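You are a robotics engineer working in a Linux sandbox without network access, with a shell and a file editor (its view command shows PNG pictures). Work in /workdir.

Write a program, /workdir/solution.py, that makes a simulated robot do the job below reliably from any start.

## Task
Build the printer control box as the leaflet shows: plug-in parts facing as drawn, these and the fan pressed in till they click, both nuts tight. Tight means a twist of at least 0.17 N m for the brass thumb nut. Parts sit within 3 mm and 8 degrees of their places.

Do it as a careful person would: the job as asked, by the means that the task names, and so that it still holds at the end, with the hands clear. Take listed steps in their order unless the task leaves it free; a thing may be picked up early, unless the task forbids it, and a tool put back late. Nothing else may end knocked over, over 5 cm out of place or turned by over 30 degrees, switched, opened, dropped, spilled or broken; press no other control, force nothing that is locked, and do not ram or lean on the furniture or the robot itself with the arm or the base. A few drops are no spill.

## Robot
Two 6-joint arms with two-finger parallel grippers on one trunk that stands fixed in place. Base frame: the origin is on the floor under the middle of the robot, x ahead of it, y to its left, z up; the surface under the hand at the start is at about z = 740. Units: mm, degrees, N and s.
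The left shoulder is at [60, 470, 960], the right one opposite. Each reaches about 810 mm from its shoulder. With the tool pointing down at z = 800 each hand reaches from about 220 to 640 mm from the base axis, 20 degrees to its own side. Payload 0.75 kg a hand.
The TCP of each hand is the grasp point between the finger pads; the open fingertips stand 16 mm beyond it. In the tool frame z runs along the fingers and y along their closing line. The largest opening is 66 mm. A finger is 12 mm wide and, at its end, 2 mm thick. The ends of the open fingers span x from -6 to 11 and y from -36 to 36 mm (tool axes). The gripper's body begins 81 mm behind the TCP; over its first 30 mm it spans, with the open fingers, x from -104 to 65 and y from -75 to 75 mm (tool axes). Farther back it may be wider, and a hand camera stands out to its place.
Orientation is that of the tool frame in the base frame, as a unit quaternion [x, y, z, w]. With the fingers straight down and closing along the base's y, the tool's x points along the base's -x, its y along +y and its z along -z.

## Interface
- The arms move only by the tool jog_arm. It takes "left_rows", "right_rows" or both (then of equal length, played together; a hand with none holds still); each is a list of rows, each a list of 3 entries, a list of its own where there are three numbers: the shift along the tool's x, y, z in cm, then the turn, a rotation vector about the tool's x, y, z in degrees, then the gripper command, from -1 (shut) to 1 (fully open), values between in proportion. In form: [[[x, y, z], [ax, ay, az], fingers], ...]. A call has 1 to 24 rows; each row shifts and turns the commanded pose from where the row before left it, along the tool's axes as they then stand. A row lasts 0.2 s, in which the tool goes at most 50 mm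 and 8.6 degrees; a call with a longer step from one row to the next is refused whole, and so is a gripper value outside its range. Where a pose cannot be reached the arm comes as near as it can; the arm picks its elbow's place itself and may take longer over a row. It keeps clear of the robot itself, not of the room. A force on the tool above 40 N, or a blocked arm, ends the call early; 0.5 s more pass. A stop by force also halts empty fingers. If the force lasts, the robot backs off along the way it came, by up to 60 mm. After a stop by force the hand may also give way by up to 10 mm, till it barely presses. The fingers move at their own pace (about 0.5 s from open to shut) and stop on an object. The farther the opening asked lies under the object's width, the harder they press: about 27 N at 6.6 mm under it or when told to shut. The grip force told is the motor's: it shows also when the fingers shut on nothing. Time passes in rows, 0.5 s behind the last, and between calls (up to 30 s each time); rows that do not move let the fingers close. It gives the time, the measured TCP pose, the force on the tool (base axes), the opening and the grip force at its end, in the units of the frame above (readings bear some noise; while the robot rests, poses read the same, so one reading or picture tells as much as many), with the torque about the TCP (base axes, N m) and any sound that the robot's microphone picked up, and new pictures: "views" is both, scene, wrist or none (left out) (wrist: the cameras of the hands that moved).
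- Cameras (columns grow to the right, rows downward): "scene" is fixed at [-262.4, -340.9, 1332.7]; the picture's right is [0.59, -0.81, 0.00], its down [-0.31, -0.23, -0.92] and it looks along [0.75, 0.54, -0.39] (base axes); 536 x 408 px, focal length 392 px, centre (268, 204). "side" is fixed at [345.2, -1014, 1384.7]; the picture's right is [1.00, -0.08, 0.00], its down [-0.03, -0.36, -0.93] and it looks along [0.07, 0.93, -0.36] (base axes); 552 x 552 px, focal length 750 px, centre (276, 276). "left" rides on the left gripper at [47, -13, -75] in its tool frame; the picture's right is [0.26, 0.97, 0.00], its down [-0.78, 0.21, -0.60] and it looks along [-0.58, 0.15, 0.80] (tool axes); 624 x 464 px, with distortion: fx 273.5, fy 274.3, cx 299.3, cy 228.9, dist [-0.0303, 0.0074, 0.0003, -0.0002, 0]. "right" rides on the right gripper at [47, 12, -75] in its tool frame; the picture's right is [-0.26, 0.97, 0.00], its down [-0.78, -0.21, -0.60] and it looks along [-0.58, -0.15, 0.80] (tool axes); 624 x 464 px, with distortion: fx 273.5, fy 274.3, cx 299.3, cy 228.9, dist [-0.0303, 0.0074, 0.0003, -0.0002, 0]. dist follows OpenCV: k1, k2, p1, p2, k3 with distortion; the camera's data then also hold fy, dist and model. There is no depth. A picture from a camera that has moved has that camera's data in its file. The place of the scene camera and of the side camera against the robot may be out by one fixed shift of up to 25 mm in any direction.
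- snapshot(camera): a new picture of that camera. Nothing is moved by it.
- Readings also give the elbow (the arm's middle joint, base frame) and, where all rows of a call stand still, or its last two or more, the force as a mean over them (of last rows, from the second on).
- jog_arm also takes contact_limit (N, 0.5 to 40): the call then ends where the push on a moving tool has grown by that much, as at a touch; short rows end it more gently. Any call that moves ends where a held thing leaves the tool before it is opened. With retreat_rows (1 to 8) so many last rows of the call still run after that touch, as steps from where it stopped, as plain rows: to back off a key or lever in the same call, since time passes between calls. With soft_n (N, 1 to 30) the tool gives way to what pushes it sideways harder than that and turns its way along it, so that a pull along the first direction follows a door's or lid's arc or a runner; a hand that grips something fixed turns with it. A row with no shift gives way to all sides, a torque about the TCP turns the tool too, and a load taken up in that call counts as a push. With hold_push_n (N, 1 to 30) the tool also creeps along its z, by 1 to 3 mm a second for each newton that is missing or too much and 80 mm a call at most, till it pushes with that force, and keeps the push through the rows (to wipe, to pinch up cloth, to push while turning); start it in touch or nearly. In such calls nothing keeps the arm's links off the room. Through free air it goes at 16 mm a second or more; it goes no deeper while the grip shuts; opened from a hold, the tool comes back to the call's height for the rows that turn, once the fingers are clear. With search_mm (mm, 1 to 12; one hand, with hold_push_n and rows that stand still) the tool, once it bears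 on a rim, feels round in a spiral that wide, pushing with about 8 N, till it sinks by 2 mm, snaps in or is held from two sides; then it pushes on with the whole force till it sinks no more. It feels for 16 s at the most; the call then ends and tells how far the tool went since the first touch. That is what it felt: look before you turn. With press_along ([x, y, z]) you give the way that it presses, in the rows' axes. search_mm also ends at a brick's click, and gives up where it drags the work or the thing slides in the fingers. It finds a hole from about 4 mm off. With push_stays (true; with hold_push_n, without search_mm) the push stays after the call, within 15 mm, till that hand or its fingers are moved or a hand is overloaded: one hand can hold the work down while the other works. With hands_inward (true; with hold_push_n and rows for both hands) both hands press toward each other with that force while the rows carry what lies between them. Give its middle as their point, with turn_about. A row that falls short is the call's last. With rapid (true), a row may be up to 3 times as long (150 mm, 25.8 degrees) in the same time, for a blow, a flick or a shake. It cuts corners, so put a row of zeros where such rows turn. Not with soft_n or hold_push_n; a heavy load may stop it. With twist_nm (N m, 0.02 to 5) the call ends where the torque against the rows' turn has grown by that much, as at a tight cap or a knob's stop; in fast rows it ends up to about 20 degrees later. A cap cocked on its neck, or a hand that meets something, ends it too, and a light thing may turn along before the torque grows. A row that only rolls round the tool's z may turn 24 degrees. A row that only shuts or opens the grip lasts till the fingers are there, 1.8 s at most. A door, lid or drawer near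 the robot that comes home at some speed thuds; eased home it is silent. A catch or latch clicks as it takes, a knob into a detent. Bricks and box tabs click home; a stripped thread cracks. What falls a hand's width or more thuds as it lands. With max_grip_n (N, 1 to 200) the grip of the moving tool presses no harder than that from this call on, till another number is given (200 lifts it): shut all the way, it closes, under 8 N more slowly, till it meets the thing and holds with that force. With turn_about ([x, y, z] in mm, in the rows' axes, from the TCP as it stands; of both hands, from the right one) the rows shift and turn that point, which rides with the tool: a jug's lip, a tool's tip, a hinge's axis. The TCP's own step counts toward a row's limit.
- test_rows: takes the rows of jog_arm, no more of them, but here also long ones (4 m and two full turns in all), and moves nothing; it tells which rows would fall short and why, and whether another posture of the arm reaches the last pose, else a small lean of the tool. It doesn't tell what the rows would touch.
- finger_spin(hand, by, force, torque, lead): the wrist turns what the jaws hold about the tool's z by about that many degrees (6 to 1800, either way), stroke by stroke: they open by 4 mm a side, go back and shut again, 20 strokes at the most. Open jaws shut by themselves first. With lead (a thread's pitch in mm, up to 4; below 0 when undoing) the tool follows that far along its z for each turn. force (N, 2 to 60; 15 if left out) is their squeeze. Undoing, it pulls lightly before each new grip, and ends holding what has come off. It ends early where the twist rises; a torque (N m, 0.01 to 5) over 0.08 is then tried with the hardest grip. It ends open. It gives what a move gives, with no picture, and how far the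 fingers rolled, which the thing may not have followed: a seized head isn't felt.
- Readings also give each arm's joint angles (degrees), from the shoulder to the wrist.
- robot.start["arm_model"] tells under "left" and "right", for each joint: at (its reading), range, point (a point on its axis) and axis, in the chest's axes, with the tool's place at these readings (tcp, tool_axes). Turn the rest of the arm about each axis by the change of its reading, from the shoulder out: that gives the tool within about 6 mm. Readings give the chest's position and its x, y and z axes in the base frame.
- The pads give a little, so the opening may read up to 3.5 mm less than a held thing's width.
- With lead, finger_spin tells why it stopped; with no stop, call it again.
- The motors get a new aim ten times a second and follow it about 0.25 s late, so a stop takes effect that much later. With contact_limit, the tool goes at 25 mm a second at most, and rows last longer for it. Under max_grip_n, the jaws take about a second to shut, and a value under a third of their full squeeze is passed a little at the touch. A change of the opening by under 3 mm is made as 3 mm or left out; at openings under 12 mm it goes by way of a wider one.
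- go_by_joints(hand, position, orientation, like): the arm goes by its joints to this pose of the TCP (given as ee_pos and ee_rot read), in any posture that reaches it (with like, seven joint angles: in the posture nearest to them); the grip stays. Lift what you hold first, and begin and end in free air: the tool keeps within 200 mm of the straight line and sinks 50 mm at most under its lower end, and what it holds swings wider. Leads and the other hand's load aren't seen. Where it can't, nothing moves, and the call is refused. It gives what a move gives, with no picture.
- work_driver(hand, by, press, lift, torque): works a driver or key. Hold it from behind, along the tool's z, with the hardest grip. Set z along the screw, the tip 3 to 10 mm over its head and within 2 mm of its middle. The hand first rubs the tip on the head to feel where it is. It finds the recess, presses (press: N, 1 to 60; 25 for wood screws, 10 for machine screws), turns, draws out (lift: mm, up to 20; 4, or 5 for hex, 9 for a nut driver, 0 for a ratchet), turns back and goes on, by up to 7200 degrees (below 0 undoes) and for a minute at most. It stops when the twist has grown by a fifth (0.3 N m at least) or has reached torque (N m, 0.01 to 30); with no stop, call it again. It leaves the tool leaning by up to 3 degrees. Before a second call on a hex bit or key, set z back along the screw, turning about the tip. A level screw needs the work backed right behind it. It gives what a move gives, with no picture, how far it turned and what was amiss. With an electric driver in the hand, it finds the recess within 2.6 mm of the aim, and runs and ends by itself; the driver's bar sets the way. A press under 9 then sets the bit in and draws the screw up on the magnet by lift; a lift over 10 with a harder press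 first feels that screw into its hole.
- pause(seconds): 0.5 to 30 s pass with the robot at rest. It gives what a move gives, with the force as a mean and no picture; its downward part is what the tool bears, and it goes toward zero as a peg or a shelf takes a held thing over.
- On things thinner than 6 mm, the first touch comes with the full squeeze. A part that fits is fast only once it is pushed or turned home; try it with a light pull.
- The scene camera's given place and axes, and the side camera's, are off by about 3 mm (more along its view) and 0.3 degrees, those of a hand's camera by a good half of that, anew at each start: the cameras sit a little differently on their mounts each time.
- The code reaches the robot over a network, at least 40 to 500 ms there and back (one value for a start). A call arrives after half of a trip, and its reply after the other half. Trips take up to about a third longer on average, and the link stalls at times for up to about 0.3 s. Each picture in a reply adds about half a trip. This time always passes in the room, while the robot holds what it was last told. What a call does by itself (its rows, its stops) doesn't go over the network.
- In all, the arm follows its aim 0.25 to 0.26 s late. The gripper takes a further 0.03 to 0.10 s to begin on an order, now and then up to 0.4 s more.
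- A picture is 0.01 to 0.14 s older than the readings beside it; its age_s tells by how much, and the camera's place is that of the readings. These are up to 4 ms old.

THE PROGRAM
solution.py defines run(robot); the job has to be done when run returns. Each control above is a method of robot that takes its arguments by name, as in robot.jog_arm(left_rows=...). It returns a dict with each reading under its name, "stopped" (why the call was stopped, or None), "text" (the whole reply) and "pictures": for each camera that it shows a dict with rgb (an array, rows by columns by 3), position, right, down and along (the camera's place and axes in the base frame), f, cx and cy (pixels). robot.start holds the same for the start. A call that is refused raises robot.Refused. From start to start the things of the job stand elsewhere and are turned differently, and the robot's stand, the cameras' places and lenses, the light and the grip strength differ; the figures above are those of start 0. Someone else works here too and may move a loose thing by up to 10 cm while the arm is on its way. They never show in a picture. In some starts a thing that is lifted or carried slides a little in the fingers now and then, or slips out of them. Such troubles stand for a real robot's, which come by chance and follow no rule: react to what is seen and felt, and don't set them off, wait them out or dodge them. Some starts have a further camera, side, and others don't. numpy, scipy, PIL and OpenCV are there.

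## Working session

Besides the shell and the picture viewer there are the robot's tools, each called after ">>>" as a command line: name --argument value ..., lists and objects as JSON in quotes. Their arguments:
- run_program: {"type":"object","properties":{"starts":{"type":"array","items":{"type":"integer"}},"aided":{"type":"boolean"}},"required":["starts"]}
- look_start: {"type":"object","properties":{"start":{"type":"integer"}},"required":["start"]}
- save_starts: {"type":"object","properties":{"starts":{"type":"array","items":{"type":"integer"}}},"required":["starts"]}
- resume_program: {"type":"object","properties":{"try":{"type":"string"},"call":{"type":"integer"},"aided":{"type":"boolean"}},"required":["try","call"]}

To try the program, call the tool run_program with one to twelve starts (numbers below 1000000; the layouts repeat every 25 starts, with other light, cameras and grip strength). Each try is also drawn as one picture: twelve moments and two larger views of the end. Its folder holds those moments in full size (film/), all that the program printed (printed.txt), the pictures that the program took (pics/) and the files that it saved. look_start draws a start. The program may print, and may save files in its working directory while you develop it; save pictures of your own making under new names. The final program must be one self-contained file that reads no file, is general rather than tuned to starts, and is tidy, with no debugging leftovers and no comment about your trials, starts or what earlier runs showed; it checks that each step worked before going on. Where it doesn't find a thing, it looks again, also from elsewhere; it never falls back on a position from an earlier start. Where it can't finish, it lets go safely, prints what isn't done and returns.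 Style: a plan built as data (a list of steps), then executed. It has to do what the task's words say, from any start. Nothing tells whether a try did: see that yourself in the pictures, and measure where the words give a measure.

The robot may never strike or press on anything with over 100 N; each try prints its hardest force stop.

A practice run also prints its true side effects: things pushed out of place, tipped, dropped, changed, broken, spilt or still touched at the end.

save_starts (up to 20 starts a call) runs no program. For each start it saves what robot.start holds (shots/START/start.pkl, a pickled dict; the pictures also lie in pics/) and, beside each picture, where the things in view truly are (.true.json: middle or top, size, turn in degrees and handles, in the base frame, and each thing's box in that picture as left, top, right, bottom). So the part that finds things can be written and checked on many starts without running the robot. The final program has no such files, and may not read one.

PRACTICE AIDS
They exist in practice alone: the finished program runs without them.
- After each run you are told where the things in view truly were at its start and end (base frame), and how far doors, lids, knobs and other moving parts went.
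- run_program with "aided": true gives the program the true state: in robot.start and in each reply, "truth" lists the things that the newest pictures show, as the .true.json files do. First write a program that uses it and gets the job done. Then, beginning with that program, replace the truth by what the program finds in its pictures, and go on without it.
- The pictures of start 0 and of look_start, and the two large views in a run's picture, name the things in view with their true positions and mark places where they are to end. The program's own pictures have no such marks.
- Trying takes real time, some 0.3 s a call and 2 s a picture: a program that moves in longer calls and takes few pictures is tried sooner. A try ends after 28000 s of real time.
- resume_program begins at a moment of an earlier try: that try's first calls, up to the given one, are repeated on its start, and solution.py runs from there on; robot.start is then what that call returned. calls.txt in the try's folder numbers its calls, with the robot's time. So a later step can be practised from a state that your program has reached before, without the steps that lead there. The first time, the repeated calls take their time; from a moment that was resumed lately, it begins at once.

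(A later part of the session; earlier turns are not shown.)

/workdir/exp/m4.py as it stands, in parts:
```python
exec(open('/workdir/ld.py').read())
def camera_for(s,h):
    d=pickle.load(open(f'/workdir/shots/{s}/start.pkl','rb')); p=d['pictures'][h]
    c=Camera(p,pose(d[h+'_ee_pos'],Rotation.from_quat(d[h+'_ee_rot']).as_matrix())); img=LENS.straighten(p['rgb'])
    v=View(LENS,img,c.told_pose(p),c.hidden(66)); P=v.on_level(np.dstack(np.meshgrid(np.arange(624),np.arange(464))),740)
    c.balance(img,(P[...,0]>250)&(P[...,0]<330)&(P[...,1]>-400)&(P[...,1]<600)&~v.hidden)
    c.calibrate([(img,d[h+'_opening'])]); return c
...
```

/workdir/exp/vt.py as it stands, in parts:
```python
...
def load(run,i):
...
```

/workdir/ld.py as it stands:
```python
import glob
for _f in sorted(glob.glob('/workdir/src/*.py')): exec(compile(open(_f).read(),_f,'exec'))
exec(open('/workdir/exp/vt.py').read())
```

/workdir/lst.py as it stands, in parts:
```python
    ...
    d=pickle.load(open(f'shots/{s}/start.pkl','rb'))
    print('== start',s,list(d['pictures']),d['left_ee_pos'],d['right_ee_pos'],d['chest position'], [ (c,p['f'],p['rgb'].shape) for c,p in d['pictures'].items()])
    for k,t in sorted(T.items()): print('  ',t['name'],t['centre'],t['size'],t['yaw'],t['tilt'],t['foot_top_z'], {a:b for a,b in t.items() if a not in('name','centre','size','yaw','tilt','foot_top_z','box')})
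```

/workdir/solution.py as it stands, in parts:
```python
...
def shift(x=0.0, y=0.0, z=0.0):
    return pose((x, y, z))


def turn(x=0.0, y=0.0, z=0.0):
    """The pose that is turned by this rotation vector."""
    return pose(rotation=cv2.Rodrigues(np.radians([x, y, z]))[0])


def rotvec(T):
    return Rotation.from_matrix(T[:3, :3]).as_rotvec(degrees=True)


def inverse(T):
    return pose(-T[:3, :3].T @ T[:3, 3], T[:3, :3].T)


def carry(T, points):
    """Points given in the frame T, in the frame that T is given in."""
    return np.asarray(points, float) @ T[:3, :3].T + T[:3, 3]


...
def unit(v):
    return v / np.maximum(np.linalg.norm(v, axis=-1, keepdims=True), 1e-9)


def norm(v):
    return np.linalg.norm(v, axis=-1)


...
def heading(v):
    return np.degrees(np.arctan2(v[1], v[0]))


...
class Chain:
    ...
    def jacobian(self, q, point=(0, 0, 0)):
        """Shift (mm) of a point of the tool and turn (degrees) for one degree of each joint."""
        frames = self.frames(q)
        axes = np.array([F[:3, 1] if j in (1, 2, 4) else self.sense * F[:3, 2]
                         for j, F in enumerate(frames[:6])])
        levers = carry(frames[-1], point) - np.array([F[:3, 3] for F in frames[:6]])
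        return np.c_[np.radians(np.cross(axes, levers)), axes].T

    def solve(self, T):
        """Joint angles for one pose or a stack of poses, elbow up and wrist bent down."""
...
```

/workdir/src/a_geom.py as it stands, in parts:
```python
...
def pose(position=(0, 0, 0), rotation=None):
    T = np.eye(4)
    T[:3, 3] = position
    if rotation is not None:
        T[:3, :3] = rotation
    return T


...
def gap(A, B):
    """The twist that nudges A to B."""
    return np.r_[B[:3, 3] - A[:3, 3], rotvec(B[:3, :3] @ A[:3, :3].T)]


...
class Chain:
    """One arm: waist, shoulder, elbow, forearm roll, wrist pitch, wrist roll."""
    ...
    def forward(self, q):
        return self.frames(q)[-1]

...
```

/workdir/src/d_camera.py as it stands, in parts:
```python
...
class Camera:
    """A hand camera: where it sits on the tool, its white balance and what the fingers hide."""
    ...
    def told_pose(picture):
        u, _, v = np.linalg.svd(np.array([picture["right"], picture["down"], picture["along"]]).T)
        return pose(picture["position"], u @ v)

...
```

```bash
cd /workdir && cat > /tmp/t.py <<'E'
NOMASK=1
exec(open('/workdir/ld.py').read())
H=pickle.load(open('runs/006_start1/hist.pkl','rb'))
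ch=Chain(np.array([60,470,960.]),-1)
G=[]
for tag,c,r in H:
    q=np.array(r['left_joint angles'])[[0,1,3,4,5,6]]; T=pose(r['left_ee_pos'],Rotation.from_quat(r['left_ee_rot']).as_matrix())
    G.append(gap(ch.forward(q),T))
    if tag in('j4','j0'): print(tag,(c-H[1][1])[int(tag[1])].round(2),q,T[:3,3],r['left_ee_rot'],r['chest position'])
G=np.array(G)[2:100]; print(G.mean(0),G.std(0))
d=pickle.load(open('runs/005_start6/r007.pkl','rb')); print(repr(d['pictures']['left']['right'].tolist()))
E
python3 /tmp/t.py
```

```text
j0 0.5 [54.2 27.2 89.9 -0.2 62.6 54. ] [328.7  98.8 862.8] [0.003, 1.0, -0.001, 0.003] [-0.1, -0.1, 960.0]
j0 0.75 [54.5 27.3 89.9 -0.4 62.6 54.1] [327.   97.6 862.8] [0.004, 1.0, 0.0, 0.004] [-0.1, -0.1, 960.0]
j0 1.0 [54.8 27.3 89.9 -0.4 62.6 54.2] [325.5  96.4 862.8] [0.007, 1.0, 0.0, 0.004] [-0.1, -0.1, 960.0]
j0 1.0 [54.8 27.3 89.8 -0.4 62.6 54.2] [325.5  96.3 862.8] [0.007, 1.0, 0.0, 0.004] [-0.1, -0.1, 960.0]
j0 0.75 [54.8 27.3 89.8 -0.4 62.6 54.2] [325.5  96.3 862.7] [0.007, 1.0, 0.0, 0.004] [-0.1, -0.1, 960.0]
j0 0.5 [54.7 27.3 89.8 -0.4 62.6 54.2] [326.   96.7 862.6] [0.006, 1.0, 0.0, 0.004] [-0.1, -0.1, 960.0]
j0 0.25 [54.2 27.3 89.8 -0.2 62.8 54.1] [328.2  98.8 862.9] [0.002, 1.0, 0.0, 0.002] [-0.1, -0.1, 960.0]
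j0 0.0 [54.  27.3 89.8 -0.2 62.8 53.8] [329.8  99.9 862.7] [0.002, 1.0, 0.0, 0.002] [-0.1, -0.1, 960.0]
j0 -0.25 [53.7 27.4 89.8 -0.1 62.7 53.8] [331.8 100.9 862.5] [-0.001, 1.0, -0.001, 0.002] [-0.1, -0.1, 960.0]
j0 -0.5 [53.4 27.4 89.8 -0.1 62.7 53.7] [333.4 102.2 862.5] [-0.002, 1.0, -0.001, 0.002] [-0.1, -0.1, 960.0]
j0 -0.75 [53.3 27.4 89.8 -0.3 62.7 54. ] [334.4 103.  862.6] [-0.005, 1.0, 0.0, 0.003] [-0.1, -0.1, 960.0]
j0 -1.0 [52.9 27.4 89.8 -0.2 62.6 54. ] [337.3 104.8 862.3] [-0.009, 1.0, -0.001, 0.002] [-0.1, -0.1, 960.0]
j0 -1.0 [52.9 27.4 89.8 -0.2 62.6 54. ] [337.3 104.9 862.2] [-0.01, 1.0, -0.001, 0.002] [-0.1, -0.1, 960.0]
j0 -0.75 [52.9 27.4 89.8 -0.2 62.6 54. ] [337.  104.8 862. ] [-0.009, 1.0, -0.001, 0.003] [-0.1, -0.1, 960.0]
j0 -0.5 [53.3 27.4 89.8 -0.4 62.6 54. ] [335.1 103.  861.8] [-0.004, 1.0, 0.0, 0.004] [-0.1, -0.1, 960.0]
j0 -0.25 [53.6 27.4 89.8 -0.4 62.6 54.2] [333.1 101.7 861.9] [-0.004, 1.0, 0.0, 0.004] [-0.1, -0.1, 960.0]
j0 0.0 [53.7 27.4 89.8 -0.3 62.6 54. ] [332.5 101.1 861.6] [-0.003, 1.0, 0.0, 0.004] [-0.1, -0.1, 960.0]
j4 0.8 [53.9 27.7 89.6 -0.3 63.4 54.1] [329.8 101.9 860.4] [-0.002, 1.0, 0.006, -0.002] [-0.1, -0.1, 960.0]
j4 1.2 [53.9 27.7 89.6 -0.3 63.4 54.1] [329.8 102.  860.3] [-0.002, 1.0, 0.006, -0.002] [-0.1, -0.1, 960.0]
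j4 1.6 [53.9 27.7 89.6 -0.3 63.7 54.1] [329.2 102.8 860.2] [-0.002, 1.0, 0.009, -0.003] [-0.1, -0.1, 960.0]
j4 1.6 [53.9 27.7 89.6 -0.3 63.7 54.1] [329.2 102.9 860.1] [-0.001, 1.0, 0.009, -0.003] [-0.1, -0.1, 960.0]
j4 1.2 [53.9 27.8 89.6 -0.3 63.8 54.1] [329.  103.  860.1] [-0.001, 1.0, 0.01, -0.004] [-0.1, -0.1, 960.0]
j4 0.8 [53.9 27.8 89.6 -0.3 63.2 54.1] [329.9 101.6 860. ] [-0.002, 1.0, 0.005, -0.001] [-0.1, -0.1, 960.0]
j4 0.4 [53.9 27.8 89.6 -0.3 63.2 54.1] [329.9 101.5 860. ] [-0.001, 1.0, 0.005, -0.001] [-0.1, -0.1, 960.0]
j4 0.0 [53.9 27.8 89.6 -0.3 62.9 54.1] [330.4 100.7 859.8] [-0.001, 1.0, 0.004, 0.0] [-0.1, -0.1, 960.0]
j4 -0.4 [53.9 27.8 89.6 -0.3 62.4 54.1] [331.5  99.3 860. ] [-0.001, 1.0, 0.0, 0.003] [-0.1, -0.1, 960.0]
j4 -0.8 [53.9 27.8 89.6 -0.2 62.1 54.1] [332.1  98.3 859.8] [-0.001, 1.0, -0.003, 0.004] [-0.1, -0.1, 960.0]
j4 -1.2 [53.9 27.8 89.6 -0.2 61.8 54.1] [332.8  97.4 859.8] [-0.001, 1.0, -0.005, 0.006] [-0.1, -0.1, 960.0]
j4 -1.6 [53.9 27.8 89.7 -0.2 61.1 54.1] [334.1  95.6 859.7] [-0.002, 1.0, -0.01, 0.01] [-0.1, -0.1, 960.0]
j4 -1.6 [53.9 27.8 89.7 -0.2 61.1 54.1] [334.1  95.7 859.6] [-0.002, 1.0, -0.009, 0.01] [-0.1, -0.1, 960.0]
j4 -1.2 [53.9 27.8 89.7 -0.2 61.  54.1] [334.1  95.7 859.3] [-0.002, 1.0, -0.01, 0.01] [-0.1, -0.1, 960.0]
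j4 -0.8 [53.9 27.8 89.8 -0.3 61.5 54.1] [333.1  97.7 859.2] [-0.001, 1.0, -0.005, 0.007] [-0.1, -0.1, 960.0]
j4 -0.4 [53.9 27.8 89.7 -0.3 62.3 54.1] [331.5  99.6 859.1] [-0.001, 1.0, 0.0, 0.003] [-0.1, -0.1, 960.0]
j4 0.0 [53.9 27.8 89.7 -0.3 62.3 54.1] [331.5  99.6 859.1] [-0.001, 1.0, 0.0, 0.003] [-0.1, -0.1, 960.0]
[ 0.09  0.01 -0.06 -0.   -0.05  0.06] [0.23 0.22 0.29 0.05 0.05 0.06]
[1.0, -0.0059, 0.0064]
```

```bash
cd /workdir
df -h /workdir | tail -1; ls runs/005_start6 | head -8; ls runs/005_start6/pics | head -12; head -5 runs/005_start6/calls.txt | cut -c1-200; cat runs/005_start6/pics/$(ls runs/005_start6/pics | grep json | grep left | sed -n 3p) | head -c 600; python3 - <<'E'
import pickle,cv2,glob,numpy as np
d=pickle.load(open('/workdir/runs/005_start6/r000.pkl','rb'))
for f in sorted(glob.glob('/workdir/runs/005_start6/pics/*left.png'))[:3]:
    print(f,np.abs(cv2.imread(f)[:,:,::-1].astype(int)-d['pictures']['left']['rgb']).max())
E
```

```text
/dev/vda        252G  1.8G   80G   3% /
calls.txt
film
film.png
log.txt
pics
printed.txt
r000.pkl
r001.pkl
000_left.json
000_left.png
000_right.json
000_right.png
000_scene.json
000_scene.png
000_side.json
000_side.png
006_left.json
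006_left.png
007_left.json
007_left.png
1 2.5 s jog_arm
2 3.9 s jog_arm
3 4.9 s jog_arm
4 9.3 s jog_arm
5 10.8 s jog_arm
{"position": [587.5, 315.8, 926.1], "right": [-0.9992, -0.0399, -0.0001], "down": [-0.0322, 0.8077, 0.5887], "along": [-0.0234, 0.5882, -0.8083], "f": 273.5, "cx": 299.3, "cy": 228.9, "fy": 274.3, "dist": [-0.0303, 0.0074, 0.0003, -0.0002, 0], "model": "radial", "age_s": 0.054}/workdir/runs/005_start6/pics/000_left.png 225
/workdir/runs/005_start6/pics/006_left.png 0
/workdir/runs/005_start6/pics/007_left.png 228
```

```bash
cd /workdir && cat > src/e_arm.py <<'E'


# ---------------------------------------------------------------- the arms

# How far a joint's command must lead it before it moves, downward and upward.
SLACK = np.array([[-0.18, -2.1, -0.8, -0.12, -0.3, -0.2], [0.18, 0.1, 0.2, 0.12, 0.2, 0.2]])
JOINTS = [0, 1, 3, 4, 5, 6]
FULL_OPENING = 66.0


class Arm:
    """One arm. `reading` and `command` are the motors' angles; poses going in and out are true ones."""

    def __init__(self, robot, name):
        self.robot, self.name = robot, name
        shoulder = np.add(robot.start["chest position"], robot.start["arm_model"][name]["point"][1])
        self.chain = Chain(np.round(shoulder), -1 if name == "left" else 1)
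        self.offsets = np.zeros(6)
        self.take(robot.start)
        self.command, self.jaws = self.reading, self.opening

    def take(self, reply):
        self.reply = reply
        self.opening = reply[self.name + "_opening"]
        coarse = np.array(reply[self.name + "_joint angles"])[JOINTS]
        miss = reply[self.name + "_ee_pos"] - self.chain.forward(coarse)[:3, 3]
        self.reading = coarse + np.linalg.pinv(self.chain.jacobian(coarse)[:3]) @ miss

    @property
    def joints(self):
        return self.reading + self.offsets

    @property
    def tool(self):
        return self.chain.forward(self.joints)

    def anchor(self, T):
        """Goes to a pose near by in free air with an absolute command, so that the command is known again."""
        self.command = self.chain.solve(T) - self.offsets
        goal = self.chain.forward(self.command)
        self.take(self.robot.go_by_joints(hand=self.name, position=goal[:3, 3].tolist(),
                                          orientation=Rotation.from_matrix(goal[:3, :3]).as_quat().tolist(),
                                          like=self.reply[self.name + "_joint angles"]))

    def play(self, commands, **options):
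        """Sends the motors through these angles in rows short enough to be accepted."""
        rows, here = [], self.chain.forward(self.command)
        for command in commands:
            change = command - self.command
            speeds = [self.chain.jacobian(q) @ change for q in np.linspace(self.command, command, 4)]
            count = int(max(max(norm(v[:3]) / 42, norm(v[3:]) / 8) for v in speeds)) + 1
            for q in np.linspace(self.command, command, count + 1)[1:]:
                step = inverse(here) @ self.chain.forward(q)
                rows.append([(step[:3, 3] / 10).tolist(), rotvec(step).tolist(), min(2 * self.jaws / FULL_OPENING - 1, 1)])
                here = here @ step
            self.command = command
        for first in range(0, len(rows), 24):
            self.take(self.robot.jog_arm(**{self.name + "_rows": rows[first:first + 24]}, **options))
            if self.reply["stopped"]:
                self.command = self.reading
                return False
        return True

    def follow(self, path, rest=0, **options):
        """Moves through these true joint angles, each command leading by the joint's slack."""
        commands, before = [], self.joints
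        for q in path:
            share = np.clip((q - before) / 0.2 + 0.5, 0, 1)
            commands.append(q - self.offsets + SLACK[0] + share * (SLACK[1] - SLACK[0]))
            before = q
        return self.play(commands + commands[-1:] * rest, **options)
E
cat > exp/dev.py <<'E'


# ---- development wrapper
import pickle,time,traceback
np.set_printoptions(suppress=True,linewidth=200,precision=1)
LOG=None
def log(*a):
    s=' '.join(f'{v:.2f}' if isinstance(v,(float,np.floating)) else ' '.join(str(v).split()).replace('[ ','[') for v in a)
    print(f'#{Recorder.n}',s,file=LOG,flush=True)
def brief(T): return f'{T[:3,3]} r{rotvec(T)}'
class Recorder:
    n=0; truth=None
    def __init__(s,robot):
        s.robot=robot; s.start=robot.start; s.Refused=robot.Refused; s.f=open('calls.pkl','wb'); s.keep('start',{},robot.start)
    def keep(s,name,k,r):
        r=dict(r); r['pictures']={c:{a:b for a,b in p.items() if a!='rgb'} for c,p in (r.get('pictures') or {}).items()}
        if r.get('truth'): Recorder.truth=r['truth']
        pickle.dump((name,k,r,{a.name:(np.array(a.command),np.array(a.offsets)) for a in ARMS}),s.f); s.f.flush()
        ex=[l for l in r['text'].split('\n') if not l.startswith(('left_','right_','time','chest')) and 'joints allow' not in l and 'stops so far' not in l and 'picture' not in l and l]
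        if ex and name!='start': log('!!',ex)
    def __getattr__(s,name):
        def call(**k):
            try: r=getattr(s.robot,name)(**k)
            except s.Refused as e: log('REFUSED',name,e); raise
            Recorder.n+=1; s.keep(name,k,r); return r
        return call
ARMS=[]
_init=Arm.__init__
def _i(s,*a): _init(s,*a); ARMS.append(s)
Arm.__init__=_i
_run=run
def run(robot):
    global LOG
    LOG=open('log.txt','w'); pickle.dump(robot.start,open('start.pkl','wb')); t=time.time()
    try: _run(Recorder(robot))
    except Exception: log(traceback.format_exc()); print(traceback.format_exc()[-300:])
    log('real',time.time()-t,'cpu',time.process_time())
E
cat > exp/e6.py <<'E'
def run(robot):
    A=pickle.load(open('/workdir/truth0.pkl','rb'))
    key=robot.start['truth'][0]['centre']
    TR={t['name']:np.array(t['centre']) for t in [v for v in A.values() if any(t['centre']==key for t in v)][0]}
    case=TR['control case'] if 'control case' in TR else TR['module board']+(30,-255,0)
    arms=[Arm(robot,h) for h in('left','right')]; D=turn(y=180)
    for a in arms:
        a.mount=inverse(a.tool)@Camera.told_pose(robot.start['pictures'][a.name])
        a.anchor(shift(z=5)@a.tool); a.follow([a.chain.solve(shift(300,-420*a.chain.sense,950)@D)])
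    for a in arms:
        def shot(T): 
            q=a.chain.solve(T)
            if q[2]<28 or q[4]<15 or q[4]>122 or abs(q[5])>172 or q[1]>68: log('skip',q); return
            a.follow([q],rest=2); robot.snapshot(camera=a.name)
        ys=(430,220) if a.name=='left' else (-270,-50)
        k=0
        for y,xs in zip(ys,((300,410,520),(500,400,290))):
            for x in xs:
                a.jaws=(66,30,0,0,0,0)[k]
                shot(shift(x,y,930)@turn(z=(0,35,-30,25,-35,0)[k])@turn(y=(12,8,0,0,8,12)[k])@D); k+=1
        c=np.r_[(case if a.name=='left' else TR['case hood'])[:2],750]; az=heading(c-a.chain.shoulder)
        for i,(lean,side,yaw,d) in enumerate([(-25,0,0,260),(-25,25,50,230),(-25,-25,100,230),(-45,0,160,230),(-20,0,60,200),(-25,35,-20,230),(-25,-35,-70,230),(-30,0,-150,230),(-45,0,0,230)]):
            a.jaws=66
            shot(pose(c)@turn(z=az)@turn(y=lean)@turn(x=side)@turn(z=yaw)@D@pose(-carry(a.mount,unit(np.array([0,-.45,1]))*d)))
        a.follow([a.chain.solve(shift(z=60)@a.tool)])
        if a.name=='right':
            for yaw in(0,70): shot(shift(400,-10,930)@turn(z=55)@turn(y=-12)@turn(z=yaw-30)@D)
        a.follow([a.chain.solve(shift(300,-420*a.chain.sense,950)@D)])
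E
cat > mk.sh <<'E'
#!/bin/bash
# mk.sh [experiment file] : development build ; mk.sh final : final build
cd /workdir
if [ "$1" = final ]; then cat src/*.py | grep -v '# dev$' > solution.py; else cat src/*.py $1 exp/dev.py > solution.py; fi
python3 -m py_compile solution.py
E
chmod +x mk.sh; ./mk.sh exp/e6.py
```

```text
(no output)
```

>>> run_program --starts '[0,1,2,3,4,5,6,7,8,9,10,11]' --aided true

```text
start 0: the program ran to its end; ended at 94 s after 62 calls; force stops 0; side effects: none; picture: runs/008_start0/film.png
truly, at the start (base frame, mm): main board middle [474.0, 407.0, 767.0], turned -100.0 degrees; case hood middle [473.0, -165.0, 769.0], turned -109.0 degrees; motor driver middle [432.0, 511.0, 756.0], turned -63.0 degrees; motor driver middle [377.0, 510.0, 756.0], turned -111.0 degrees; motor driver middle [323.0, 507.0, 750.0], turned -168.0 degrees; motor driver middle [431.0, 299.0, 756.0], turned -3.0 degrees; red blade fuse middle [394.0, 324.0, 751.0], turned -92.0 degrees; blue blade fuse middle [324.0, 449.0, 743.0], turned -165.0 degrees; green terminal plug middle [481.0, 25.0, 754.0], turned 69.0 degrees; orange terminal plug middle [450.0, 2.0, 754.0], turned -110.0 degrees; radio module middle [357.0, 324.0, 762.0], turned -100.0 degrees; case fan middle [362.0, -82.0, 758.0], turned -95.0 degrees; brass thumb nut middle [357.0, -137.0, 755.0], turned -95.0 degrees; brass thumb nut middle [352.0, -183.0, 755.0], turned -95.0 degrees; hood board middle [428.0, -85.0, 747.0], turned -95.0 degrees; control case middle [458.0, 160.0, 769.0], turned -90.0 degrees
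truly, at the end (base frame, mm): main board middle [474.0, 407.0, 767.0], turned -100.0 degrees; case hood middle [473.0, -165.0, 769.0], turned -109.0 degrees; motor driver middle [432.0, 511.0, 756.0], turned -63.0 degrees; motor driver middle [377.0, 510.0, 756.0], turned -111.0 degrees; motor driver middle [323.0, 507.0, 750.0], turned -168.0 degrees; motor driver middle [431.0, 299.0, 756.0], turned -3.0 degrees; red blade fuse middle [394.0, 324.0, 751.0], turned -92.0 degrees; blue blade fuse middle [324.0, 449.0, 743.0], turned -165.0 degrees; green terminal plug middle [481.0, 25.0, 754.0], turned 69.0 degrees; orange terminal plug middle [450.0, 2.0, 754.0], turned -110.0 degrees; radio module middle [357.0, 324.0, 762.0], turned -100.0 degrees; case fan middle [362.0, -82.0, 758.0], turned -95.0 degrees; brass thumb nut middle [357.0, -137.0, 755.0], turned -95.0 degrees; brass thumb nut middle [352.0, -183.0, 755.0], turned -95.0 degrees; module board middle [435.0, 414.0, 748.0], turned -100.0 degrees; control case middle [458.0, 160.0, 769.0], turned -90.0 degrees

start 1: the program ran to its end; ended at 97 s after 63 calls; force stops 0; side effects: none; picture: runs/008_start1/film.png
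truly, at the start (base frame, mm): main board middle [548.0, 258.0, 766.0], turned -95.0 degrees; case hood middle [528.0, -155.0, 769.0], turned -85.0 degrees; motor driver middle [507.0, 378.0, 756.0], turned -113.0 degrees; motor driver middle [369.0, 386.0, 751.0], turned -178.0 degrees; motor driver middle [385.0, 327.0, 756.0], turned -135.0 degrees; motor driver middle [364.0, 218.0, 750.0], turned -163.0 degrees; red blade fuse middle [462.0, 246.0, 751.0], turned -147.0 degrees; green terminal plug middle [423.0, -99.0, 758.0], turned -89.0 degrees; orange terminal plug middle [480.0, -283.0, 754.0], turned 79.0 degrees; radio module middle [417.0, 213.0, 762.0], turned -90.0 degrees; case fan middle [425.0, -197.0, 758.0], turned -89.0 degrees; brass thumb nut middle [425.0, -252.0, 755.0], turned -89.0 degrees; brass thumb nut middle [527.0, -280.0, 755.0], turned 3.0 degrees; module board middle [478.0, 315.0, 748.0], turned -90.0 degrees; control case middle [508.0, 60.0, 769.0], turned -90.0 degrees; hood board middle [491.0, -193.0, 747.0], turned -89.0 degrees
truly, at the end (base frame, mm): main board middle [548.0, 258.0, 766.0], turned -95.0 degrees; case hood middle [528.0, -155.0, 769.0], turned -85.0 degrees; motor driver middle [369.0, 386.0, 751.0], turned -178.0 degrees; motor driver middle [385.0, 327.0, 756.0], turned -135.0 degrees; motor driver middle [364.0, 218.0, 750.0], turned -163.0 degrees; red blade fuse middle [462.0, 246.0, 751.0], turned -147.0 degrees; green terminal plug middle [423.0, -99.0, 758.0], turned -89.0 degrees; orange terminal plug middle [480.0, -283.0, 754.0], turned 79.0 degrees; case fan middle [425.0, -197.0, 758.0], turned -89.0 degrees; brass thumb nut middle [425.0, -252.0, 755.0], turned -89.0 degrees; brass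 thumb nut middle [527.0, -280.0, 755.0], turned 3.0 degrees; module board middle [478.0, 315.0, 748.0], turned -90.0 degrees; hood board middle [491.0, -193.0, 747.0], turned -89.0 degrees

start 2: the program ran to its end; ended at 101 s after 63 calls; force stops 0; side effects: none; picture: runs/008_start2/film.png
truly, at the start (base frame, mm): main board middle [575.0, 394.0, 766.0], turned -140.0 degrees; case hood middle [588.0, -201.0, 769.0], turned -97.0 degrees; motor driver middle [527.0, 232.0, 756.0], turned 4.0 degrees; motor driver middle [578.0, 235.0, 756.0], turned -123.0 degrees; motor driver middle [437.0, 184.0, 748.0], turned -115.0 degrees; motor driver middle [428.0, 301.0, 756.0], turned 115.0 degrees; red blade fuse middle [584.0, 200.0, 747.0], turned -73.0 degrees; blue blade fuse middle [420.0, 227.0, 751.0], turned -143.0 degrees; green terminal plug middle [421.0, -249.0, 746.0], turned 79.0 degrees; orange terminal plug middle [471.0, -73.0, 754.0], turned -177.0 degrees; radio module middle [456.0, 225.0, 762.0], turned -87.0 degrees; case fan middle [487.0, -191.0, 758.0], turned -97.0 degrees; brass thumb nut middle [480.0, -246.0, 755.0], turned -97.0 degrees; brass thumb nut middle [474.0, -291.0, 755.0], turned -97.0 degrees; module board middle [512.0, 330.0, 748.0], turned -87.0 degrees; control case middle [558.0, 60.0, 769.0], turned -90.0 degrees
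truly, at the end (base frame, mm): main board middle [575.0, 394.0, 766.0], turned -140.0 degrees; case hood middle [588.0, -201.0, 769.0], turned -97.0 degrees; motor driver middle [527.0, 232.0, 756.0], turned 4.0 degrees; motor driver middle [578.0, 235.0, 756.0], turned -123.0 degrees; motor driver middle [437.0, 184.0, 748.0], turned -115.0 degrees; motor driver middle [428.0, 301.0, 756.0], turned 115.0 degrees; red blade fuse middle [584.0, 200.0, 747.0], turned -73.0 degrees; blue blade fuse middle [420.0, 227.0, 751.0], turned -143.0 degrees; green terminal plug middle [421.0, -249.0, 746.0], turned 79.0 degrees; orange terminal plug middle [471.0, -73.0, 754.0], turned -177.0 degrees; radio module middle [456.0, 225.0, 762.0], turned -87.0 degrees; case fan middle [487.0, -191.0, 758.0], turned -97.0 degrees; brass thumb nut middle [480.0, -246.0, 755.0], turned -97.0 degrees; brass thumb nut middle [474.0, -291.0, 755.0], turned -97.0 degrees; module board middle [512.0, 330.0, 748.0], turned -87.0 degrees; hood board middle [553.0, -197.0, 747.0], turned -97.0 degrees

start 3: the program ran to its end; ended at 123 s after 63 calls; force stops 0; side effects: none; picture: runs/008_start3/film.png
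truly, at the start (base frame, mm): main board middle [574.0, 355.0, 767.0], turned 91.0 degrees; case hood middle [564.0, -195.0, 769.0], turned -90.0 degrees; motor driver middle [413.0, 379.0, 750.0], turned 158.0 degrees; motor driver middle [496.0, 360.0, 756.0], turned 167.0 degrees; motor driver middle [497.0, 181.0, 751.0], turned 161.0 degrees; motor driver middle [581.0, 252.0, 756.0], turned -21.0 degrees; red blade fuse middle [516.0, 257.0, 751.0], turned -48.0 degrees; blue blade fuse middle [484.0, 396.0, 751.0], turned 172.0 degrees; green terminal plug middle [430.0, -74.0, 754.0], turned 15.0 degrees; orange terminal plug middle [484.0, -144.0, 754.0], turned 150.0 degrees; radio module middle [467.0, 213.0, 762.0], turned -90.0 degrees; case fan middle [418.0, -291.0, 755.0], turned 94.0 degrees; brass thumb nut middle [596.0, -61.0, 749.0], turned -87.0 degrees; brass thumb nut middle [429.0, -141.0, 755.0], turned -142.0 degrees; hood board middle [528.0, -195.0, 747.0], turned -90.0 degrees; module board middle [528.0, 315.0, 748.0], turned -90.0 degrees
truly, at the end (base frame, mm): main board middle [574.0, 355.0, 767.0], turned 91.0 degrees; case hood middle [564.0, -195.0, 769.0], turned -90.0 degrees; motor driver middle [413.0, 379.0, 750.0], turned 158.0 degrees; motor driver middle [496.0, 360.0, 756.0], turned 167.0 degrees; motor driver middle [497.0, 181.0, 751.0], turned 161.0 degrees; motor driver middle [581.0, 252.0, 756.0], turned -21.0 degrees; red blade fuse middle [516.0, 257.0, 751.0], turned -48.0 degrees; blue blade fuse middle [484.0, 396.0, 751.0], turned 172.0 degrees; green terminal plug middle [430.0, -74.0, 754.0], turned 15.0 degrees; orange terminal plug middle [484.0, -144.0, 754.0], turned 150.0 degrees; radio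 module middle [467.0, 213.0, 762.0], turned -90.0 degrees; case fan middle [418.0, -291.0, 755.0], turned 94.0 degrees; brass thumb nut middle [596.0, -61.0, 749.0], turned -87.0 degrees; brass thumb nut middle [429.0, -141.0, 755.0], turned -142.0 degrees; module board middle [528.0, 315.0, 748.0], turned -90.0 degrees; hood board middle [528.0, -195.0, 747.0], turned -90.0 degrees

start 4: the program ran to its end; ended at 99 s after 63 calls; force stops 0; side effects: none; picture: runs/008_start4/film.png
truly, at the start (base frame, mm): main board middle [490.0, 388.0, 767.0], turned -81.0 degrees; case hood middle [474.0, -156.0, 769.0], turned -98.0 degrees; motor driver middle [345.0, 436.0, 756.0], turned 127.0 degrees; motor driver middle [365.0, 323.0, 756.0], turned -157.0 degrees; motor driver middle [386.0, 406.0, 758.0], turned -81.0 degrees; motor driver middle [329.0, 373.0, 749.0], turned 168.0 degrees; red blade fuse middle [353.0, 266.0, 743.0], turned -86.0 degrees; blue blade fuse middle [419.0, 350.0, 751.0], turned 108.0 degrees; green terminal plug middle [397.0, -10.0, 750.0], turned -138.0 degrees; orange terminal plug middle [327.0, -102.0, 746.0], turned 175.0 degrees; radio module middle [406.0, 272.0, 762.0], turned -81.0 degrees; case fan middle [357.0, -152.0, 758.0], turned -104.0 degrees; brass thumb nut middle [365.0, -199.0, 755.0], turned -98.0 degrees; brass thumb nut middle [366.0, -89.0, 755.0], turned -110.0 degrees; hood board middle [439.0, -151.0, 747.0], turned -98.0 degrees; control case middle [458.0, 110.0, 769.0], turned -90.0 degrees
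truly, at the end (base frame, mm): main board middle [490.0, 388.0, 767.0], turned -81.0 degrees; case hood middle [474.0, -156.0, 769.0], turned -98.0 degrees; motor driver middle [345.0, 436.0, 756.0], turned 127.0 degrees; motor driver middle [365.0, 323.0, 756.0], turned -157.0 degrees; red blade fuse middle [353.0, 266.0, 743.0], turned -86.0 degrees; green terminal plug middle [397.0, -10.0, 750.0], turned -138.0 degrees; orange terminal plug middle [327.0, -102.0, 746.0], turned 175.0 degrees; case fan middle [357.0, -152.0, 758.0], turned -104.0 degrees; brass thumb nut middle [365.0, -199.0, 755.0], turned -98.0 degrees; brass thumb nut middle [366.0, -89.0, 755.0], turned -110.0 degrees; module board middle [451.0, 382.0, 748.0], turned -81.0 degrees; hood board middle [439.0, -151.0, 747.0], turned -98.0 degrees; control case middle [458.0, 110.0, 769.0], turned -90.0 degrees

start 5: the program ran to its end; ended at 105 s after 63 calls; force stops 0; side effects: none; picture: runs/008_start5/film.png
truly, at the start (base frame, mm): main board middle [598.0, 312.0, 767.0], turned -84.0 degrees; case hood middle [564.0, -195.0, 769.0], turned -90.0 degrees; motor driver middle [413.0, 317.0, 749.0], turned -121.0 degrees; motor driver middle [558.0, 418.0, 756.0], turned -44.0 degrees; motor driver middle [422.0, 177.0, 748.0], turned -89.0 degrees; motor driver middle [430.0, 419.0, 756.0], turned 37.0 degrees; red blade fuse middle [502.0, 411.0, 751.0], turned -62.0 degrees; blue blade fuse middle [449.0, 292.0, 751.0], turned 15.0 degrees; green terminal plug middle [432.0, -94.0, 754.0], turned 147.0 degrees; orange terminal plug middle [475.0, -71.0, 754.0], turned 91.0 degrees; radio module middle [467.0, 213.0, 762.0], turned -90.0 degrees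; case fan middle [422.0, -155.0, 756.0], turned -97.0 degrees; brass thumb nut middle [421.0, -237.0, 751.0], turned -81.0 degrees; brass thumb nut middle [462.0, -299.0, 755.0], turned -90.0 degrees; module board middle [528.0, 315.0, 748.0], turned -90.0 degrees; control case middle [558.0, 60.0, 769.0], turned -90.0 degrees
truly, at the end (base frame, mm): main board middle [598.0, 312.0, 767.0], turned -84.0 degrees; case hood middle [564.0, -195.0, 769.0], turned -90.0 degrees; motor driver middle [413.0, 317.0, 749.0], turned -121.0 degrees; motor driver middle [558.0, 418.0, 756.0], turned -44.0 degrees; motor driver middle [422.0, 177.0, 748.0], turned -89.0 degrees; motor driver middle [430.0, 419.0, 756.0], turned 37.0 degrees; blue blade fuse middle [449.0, 292.0, 751.0], turned 15.0 degrees; green terminal plug middle [432.0, -94.0, 754.0], turned 147.0 degrees; orange terminal plug middle [475.0, -71.0, 754.0], turned 91.0 degrees; radio module middle [467.0, 213.0, 762.0], turned -90.0 degrees; case fan middle [422.0, -155.0, 756.0], turned -97.0 degrees; brass thumb nut middle [421.0, -237.0, 751.0], turned -81.0 degrees; brass thumb nut middle [462.0, -299.0, 755.0], turned -90.0 degrees; module board middle [528.0, 315.0, 748.0], turned -90.0 degrees; hood board middle [528.0, -195.0, 747.0], turned -90.0 degrees

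start 6: the program ran to its end; ended at 115 s after 62 calls; force stops 0; side effects: none; picture: runs/008_start6/film.png
truly, at the start (base frame, mm): main board middle [589.0, 350.0, 767.0], turned -97.0 degrees; case hood middle [564.0, -145.0, 769.0], turned -90.0 degrees; motor driver middle [550.0, 241.0, 751.0], turned -96.0 degrees; motor driver middle [448.0, 342.0, 756.0], turned -177.0 degrees; motor driver middle [451.0, 253.0, 756.0], turned -124.0 degrees; motor driver middle [496.0, 459.0, 756.0], turned -11.0 degrees; red blade fuse middle [509.0, 316.0, 751.0], turned 12.0 degrees; blue blade fuse middle [504.0, 369.0, 751.0], turned 2.0 degrees; green terminal plug middle [438.0, -9.0, 746.0], turned 0.0 degrees; orange terminal plug middle [433.0, -53.0, 754.0], turned -144.0 degrees; radio module middle [481.0, 271.0, 762.0], turned -87.0 degrees; case fan middle [462.0, -148.0, 758.0], turned -90.0 degrees; brass thumb nut middle [415.0, -211.0, 752.0], turned -86.0 degrees; brass thumb nut middle [462.0, -249.0, 755.0], turned -90.0 degrees; module board middle [537.0, 375.0, 748.0], turned -87.0 degrees; control case middle [558.0, 110.0, 769.0], turned -90.0 degrees
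truly, at the end (base frame, mm): main board middle [589.0, 350.0, 767.0], turned -97.0 degrees; case hood middle [564.0, -145.0, 769.0], turned -90.0 degrees; motor driver middle [550.0, 241.0, 751.0], turned -96.0 degrees; motor driver middle [448.0, 342.0, 756.0], turned -177.0 degrees; motor driver middle [451.0, 253.0, 756.0], turned -124.0 degrees; motor driver middle [496.0, 459.0, 756.0], turned -11.0 degrees; red blade fuse middle [509.0, 316.0, 751.0], turned 12.0 degrees; blue blade fuse middle [504.0, 369.0, 751.0], turned 2.0 degrees; green terminal plug middle [438.0, -9.0, 746.0], turned 0.0 degrees; orange terminal plug middle [433.0, -53.0, 754.0], turned -144.0 degrees; case fan middle [462.0, -148.0, 758.0], turned -90.0 degrees; brass thumb nut middle [415.0, -211.0, 752.0], turned -86.0 degrees; brass thumb nut middle [462.0, -249.0, 755.0], turned -90.0 degrees; module board middle [537.0, 375.0, 748.0], turned -87.0 degrees; hood board middle [528.0, -145.0, 747.0], turned -90.0 degrees

start 7: the program ran to its end; ended at 132 s after 63 calls; force stops 0; side effects: none; picture: runs/008_start7/film.png
truly, at the start (base frame, mm): main board middle [523.0, 305.0, 767.0], turned -92.0 degrees; case hood middle [535.0, -189.0, 769.0], turned -87.0 degrees; motor driver middle [427.0, 408.0, 758.0], turned -92.0 degrees; motor driver middle [387.0, 300.0, 756.0], turned -160.0 degrees; motor driver middle [373.0, 343.0, 749.0], turned 175.0 degrees; motor driver middle [450.0, 359.0, 756.0], turned -4.0 degrees; red blade fuse middle [467.0, 217.0, 751.0], turned 73.0 degrees; blue blade fuse middle [390.0, 225.0, 751.0], turned 71.0 degrees; green terminal plug middle [419.0, -70.0, 754.0], turned 166.0 degrees; orange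 terminal plug middle [372.0, -86.0, 746.0], turned 91.0 degrees; radio module middle [418.0, 208.0, 762.0], turned -92.0 degrees; case fan middle [390.0, -194.0, 756.0], turned 59.0 degrees; brass thumb nut middle [436.0, -252.0, 755.0], turned -87.0 degrees; brass thumb nut middle [438.0, -298.0, 755.0], turned -87.0 degrees; module board middle [483.0, 307.0, 748.0], turned -92.0 degrees; hood board middle [499.0, -191.0, 747.0], turned -87.0 degrees
truly, at the end (base frame, mm): main board middle [523.0, 305.0, 767.0], turned -92.0 degrees; case hood middle [535.0, -189.0, 769.0], turned -87.0 degrees; motor driver middle [427.0, 408.0, 758.0], turned -92.0 degrees; motor driver middle [387.0, 300.0, 756.0], turned -160.0 degrees; motor driver middle [373.0, 343.0, 749.0], turned 175.0 degrees; motor driver middle [450.0, 359.0, 756.0], turned -4.0 degrees; red blade fuse middle [467.0, 217.0, 751.0], turned 73.0 degrees; blue blade fuse middle [390.0, 225.0, 751.0], turned 71.0 degrees; green terminal plug middle [419.0, -70.0, 754.0], turned 166.0 degrees; orange terminal plug middle [372.0, -86.0, 746.0], turned 91.0 degrees; radio module middle [418.0, 208.0, 762.0], turned -92.0 degrees; case fan middle [390.0, -194.0, 756.0], turned 59.0 degrees; brass thumb nut middle [436.0, -252.0, 755.0], turned -87.0 degrees; brass thumb nut middle [438.0, -298.0, 755.0], turned -87.0 degrees; module board middle [483.0, 307.0, 748.0], turned -92.0 degrees; hood board middle [499.0, -191.0, 747.0], turned -87.0 degrees

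start 8: the program ran to its end; ended at 106 s after 63 calls; force stops 0; side effects: none; picture: runs/008_start8/film.png
truly, at the start (base frame, mm): main board middle [539.0, 322.0, 767.0], turned -95.0 degrees; case hood middle [537.0, -198.0, 769.0], turned -91.0 degrees; motor driver middle [407.0, 355.0, 756.0], turned 60.0 degrees; motor driver middle [456.0, 335.0, 756.0], turned -5.0 degrees; motor driver middle [453.0, 182.0, 748.0], turned 55.0 degrees; motor driver middle [409.0, 406.0, 756.0], turned -113.0 degrees; red blade fuse middle [475.0, 403.0, 751.0], turned -30.0 degrees; blue blade fuse middle [397.0, 313.0, 751.0], turned 175.0 degrees; green terminal plug middle [451.0, -128.0, 754.0], turned -58.0 degrees; orange terminal plug middle [446.0, -295.0, 754.0], turned 43.0 degrees; radio module middle [431.0, 229.0, 762.0], turned -95.0 degrees; case fan middle [408.0, -204.0, 758.0], turned 2.0 degrees; brass thumb nut middle [408.0, -263.0, 755.0], turned 57.0 degrees; brass thumb nut middle [372.0, -135.0, 747.0], turned -151.0 degrees; module board middle [499.0, 326.0, 748.0], turned -95.0 degrees; control case middle [508.0, 60.0, 769.0], turned -90.0 degrees
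truly, at the end (base frame, mm): main board middle [539.0, 322.0, 767.0], turned -95.0 degrees; case hood middle [537.0, -198.0, 769.0], turned -91.0 degrees; motor driver middle [407.0, 355.0, 756.0], turned 60.0 degrees; motor driver middle [456.0, 335.0, 756.0], turned -5.0 degrees; motor driver middle [453.0, 182.0, 748.0], turned 55.0 degrees; motor driver middle [409.0, 406.0, 756.0], turned -113.0 degrees; green terminal plug middle [451.0, -128.0, 754.0], turned -58.0 degrees; orange terminal plug middle [446.0, -295.0, 754.0], turned 43.0 degrees; case fan middle [408.0, -204.0, 758.0], turned 2.0 degrees; brass thumb nut middle [408.0, -263.0, 755.0], turned 57.0 degrees; brass thumb nut middle [372.0, -135.0, 747.0], turned -151.0 degrees; module board middle [499.0, 326.0, 748.0], turned -95.0 degrees; hood board middle [501.0, -197.0, 747.0], turned -91.0 degrees

start 9: the program ran to its end; ended at 98 s after 62 calls; force stops 0; side effects: none; picture: runs/008_start9/film.png
truly, at the start (base frame, mm): main board middle [535.0, 442.0, 764.0], turned 116.0 degrees; case hood middle [514.0, -145.0, 769.0], turned -90.0 degrees; motor driver middle [489.0, 228.0, 748.0], turned -133.0 degrees; motor driver middle [385.0, 278.0, 756.0], turned 139.0 degrees; motor driver middle [444.0, 329.0, 756.0], turned 170.0 degrees; motor driver middle [395.0, 465.0, 756.0], turned -11.0 degrees; red blade fuse middle [443.0, 263.0, 751.0], turned 46.0 degrees; blue blade fuse middle [486.0, 274.0, 751.0], turned 58.0 degrees; green terminal plug middle [437.0, -56.0, 754.0], turned -86.0 degrees; orange terminal plug middle [399.0, -188.0, 754.0], turned 134.0 degrees; radio module middle [417.0, 263.0, 762.0], turned -90.0 degrees; case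 fan middle [367.0, -134.0, 755.0], turned -16.0 degrees; brass thumb nut middle [459.0, -11.0, 750.0], turned -72.0 degrees; brass thumb nut middle [412.0, -249.0, 755.0], turned -90.0 degrees; module board middle [478.0, 365.0, 748.0], turned -90.0 degrees; hood board middle [478.0, -145.0, 747.0], turned -90.0 degrees
truly, at the end (base frame, mm): main board middle [535.0, 442.0, 764.0], turned 116.0 degrees; case hood middle [513.0, -175.0, 769.0], turned -90.0 degrees; motor driver middle [489.0, 228.0, 748.0], turned -133.0 degrees; motor driver middle [385.0, 278.0, 756.0], turned 139.0 degrees; motor driver middle [444.0, 329.0, 756.0], turned 170.0 degrees; motor driver middle [395.0, 465.0, 756.0], turned -11.0 degrees; red blade fuse middle [443.0, 263.0, 751.0], turned 46.0 degrees; blue blade fuse middle [486.0, 274.0, 751.0], turned 58.0 degrees; green terminal plug middle [437.0, -56.0, 754.0], turned -86.0 degrees; orange terminal plug middle [399.0, -188.0, 754.0], turned 135.0 degrees; radio module middle [417.0, 263.0, 762.0], turned -90.0 degrees; case fan middle [367.0, -134.0, 755.0], turned -16.0 degrees; brass thumb nut middle [459.0, -11.0, 750.0], turned -72.0 degrees; brass thumb nut middle [412.0, -249.0, 755.0], turned -90.0 degrees; module board middle [478.0, 365.0, 748.0], turned -90.0 degrees; hood board middle [478.0, -145.0, 747.0], turned -90.0 degrees

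start 10: the program ran to its end; ended at 96 s after 63 calls; force stops 0; side effects: none; picture: runs/008_start10/film.png
truly, at the start (base frame, mm): main board middle [482.0, 299.0, 767.0], turned -89.0 degrees; case hood middle [492.0, -205.0, 769.0], turned -90.0 degrees; motor driver middle [381.0, 398.0, 758.0], turned -89.0 degrees; motor driver middle [388.0, 250.0, 756.0], turned -49.0 degrees; motor driver middle [482.0, 200.0, 756.0], turned -91.0 degrees; motor driver middle [448.0, 419.0, 756.0], turned -44.0 degrees; red blade fuse middle [351.0, 225.0, 751.0], turned 3.0 degrees; blue blade fuse middle [443.0, 196.0, 751.0], turned 67.0 degrees; green terminal plug middle [413.0, -62.0, 746.0], turned -4.0 degrees; orange terminal plug middle [341.0, -129.0, 746.0], turned 160.0 degrees; radio module middle [382.0, 197.0, 762.0], turned -89.0 degrees; case fan middle [390.0, -207.0, 758.0], turned -90.0 degrees; brass thumb nut middle [390.0, -262.0, 755.0], turned -90.0 degrees; brass thumb nut middle [437.0, -327.0, 755.0], turned 32.0 degrees; module board middle [442.0, 299.0, 748.0], turned -89.0 degrees; control case middle [458.0, 60.0, 769.0], turned -90.0 degrees
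truly, at the end (base frame, mm): main board middle [482.0, 299.0, 767.0], turned -89.0 degrees; case hood middle [492.0, -205.0, 769.0], turned -90.0 degrees; motor driver middle [381.0, 398.0, 758.0], turned -89.0 degrees; motor driver middle [388.0, 250.0, 756.0], turned -49.0 degrees; motor driver middle [482.0, 200.0, 756.0], turned -91.0 degrees; motor driver middle [448.0, 419.0, 756.0], turned -44.0 degrees; red blade fuse middle [351.0, 225.0, 751.0], turned 3.0 degrees; blue blade fuse middle [443.0, 196.0, 751.0], turned 67.0 degrees; green terminal plug middle [413.0, -62.0, 746.0], turned -4.0 degrees; orange terminal plug middle [341.0, -129.0, 746.0], turned 160.0 degrees; radio module middle [382.0, 197.0, 762.0], turned -89.0 degrees; case fan middle [390.0, -207.0, 758.0], turned -90.0 degrees; brass thumb nut middle [390.0, -262.0, 755.0], turned -90.0 degrees; brass thumb nut middle [437.0, -327.0, 755.0], turned 32.0 degrees; module board middle [442.0, 299.0, 748.0], turned -89.0 degrees; hood board middle [456.0, -204.0, 747.0], turned -90.0 degrees

start 11: the program ran to its end; ended at 102 s after 62 calls; force stops 0; side effects: none; picture: runs/008_start11/film.png
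truly, at the start (base frame, mm): main board middle [570.0, 319.0, 767.0], turned -89.0 degrees; case hood middle [589.0, -260.0, 769.0], turned 114.0 degrees; motor driver middle [468.0, 416.0, 758.0], turned -89.0 degrees; motor driver middle [421.0, 343.0, 752.0], turned 168.0 degrees; motor driver middle [429.0, 299.0, 756.0], turned 63.0 degrees; motor driver middle [484.0, 260.0, 756.0], turned 58.0 degrees; red blade fuse middle [442.0, 264.0, 751.0], turned 14.0 degrees; blue blade fuse middle [556.0, 417.0, 751.0], turned -37.0 degrees; green terminal plug middle [423.0, -273.0, 750.0], turned 157.0 degrees; orange terminal plug middle [442.0, -72.0, 750.0], turned -14.0 degrees; radio module middle [471.0, 215.0, 762.0], turned -89.0 degrees; case fan middle [455.0, -207.0, 758.0], turned -80.0 degrees; brass thumb nut middle [464.0, -261.0, 755.0], turned -80.0 degrees; brass thumb nut middle [491.0, -92.0, 755.0], turned 180.0 degrees; module board middle [530.0, 318.0, 748.0], turned -89.0 degrees; hood board middle [519.0, -193.0, 747.0], turned -80.0 degrees
truly, at the end (base frame, mm): main board middle [570.0, 319.0, 767.0], turned -89.0 degrees; case hood middle [589.0, -260.0, 769.0], turned 114.0 degrees; red blade fuse middle [442.0, 264.0, 751.0], turned 14.0 degrees; green terminal plug middle [423.0, -273.0, 750.0], turned 157.0 degrees; orange terminal plug middle [442.0, -72.0, 750.0], turned -14.0 degrees; case fan middle [455.0, -207.0, 758.0], turned -80.0 degrees; brass thumb nut middle [464.0, -261.0, 755.0], turned -80.0 degrees; brass thumb nut middle [491.0, -92.0, 755.0], turned 180.0 degrees; module board middle [530.0, 318.0, 748.0], turned -89.0 degrees; hood board middle [519.0, -193.0, 747.0], turned -80.0 degrees
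```

```bash
cd /workdir; tail -n 4 runs/008_start{0,3,7}/log.txt
```

```text
==> runs/008_start0/log.txt <==
#56 skip [36.1 8.4 138.7 179. 12.2 -179.2]
#59 !! ['taken']
#61 !! ['taken']
#62 real 84.19 cpu 1.66

==> runs/008_start3/log.txt <==
#57 skip [28.8 16.1 125.4 -178.8 6.5 179. ]
#60 !! ['taken']
#62 !! ['taken']
#63 real 100.64 cpu 1.63

==> runs/008_start7/log.txt <==
#57 skip [30.4 13.4 130.5 179. 8.9 -179.2]
#60 !! ['taken']
#62 !! ['taken']
#63 real 105.41 cpu 1.65
```

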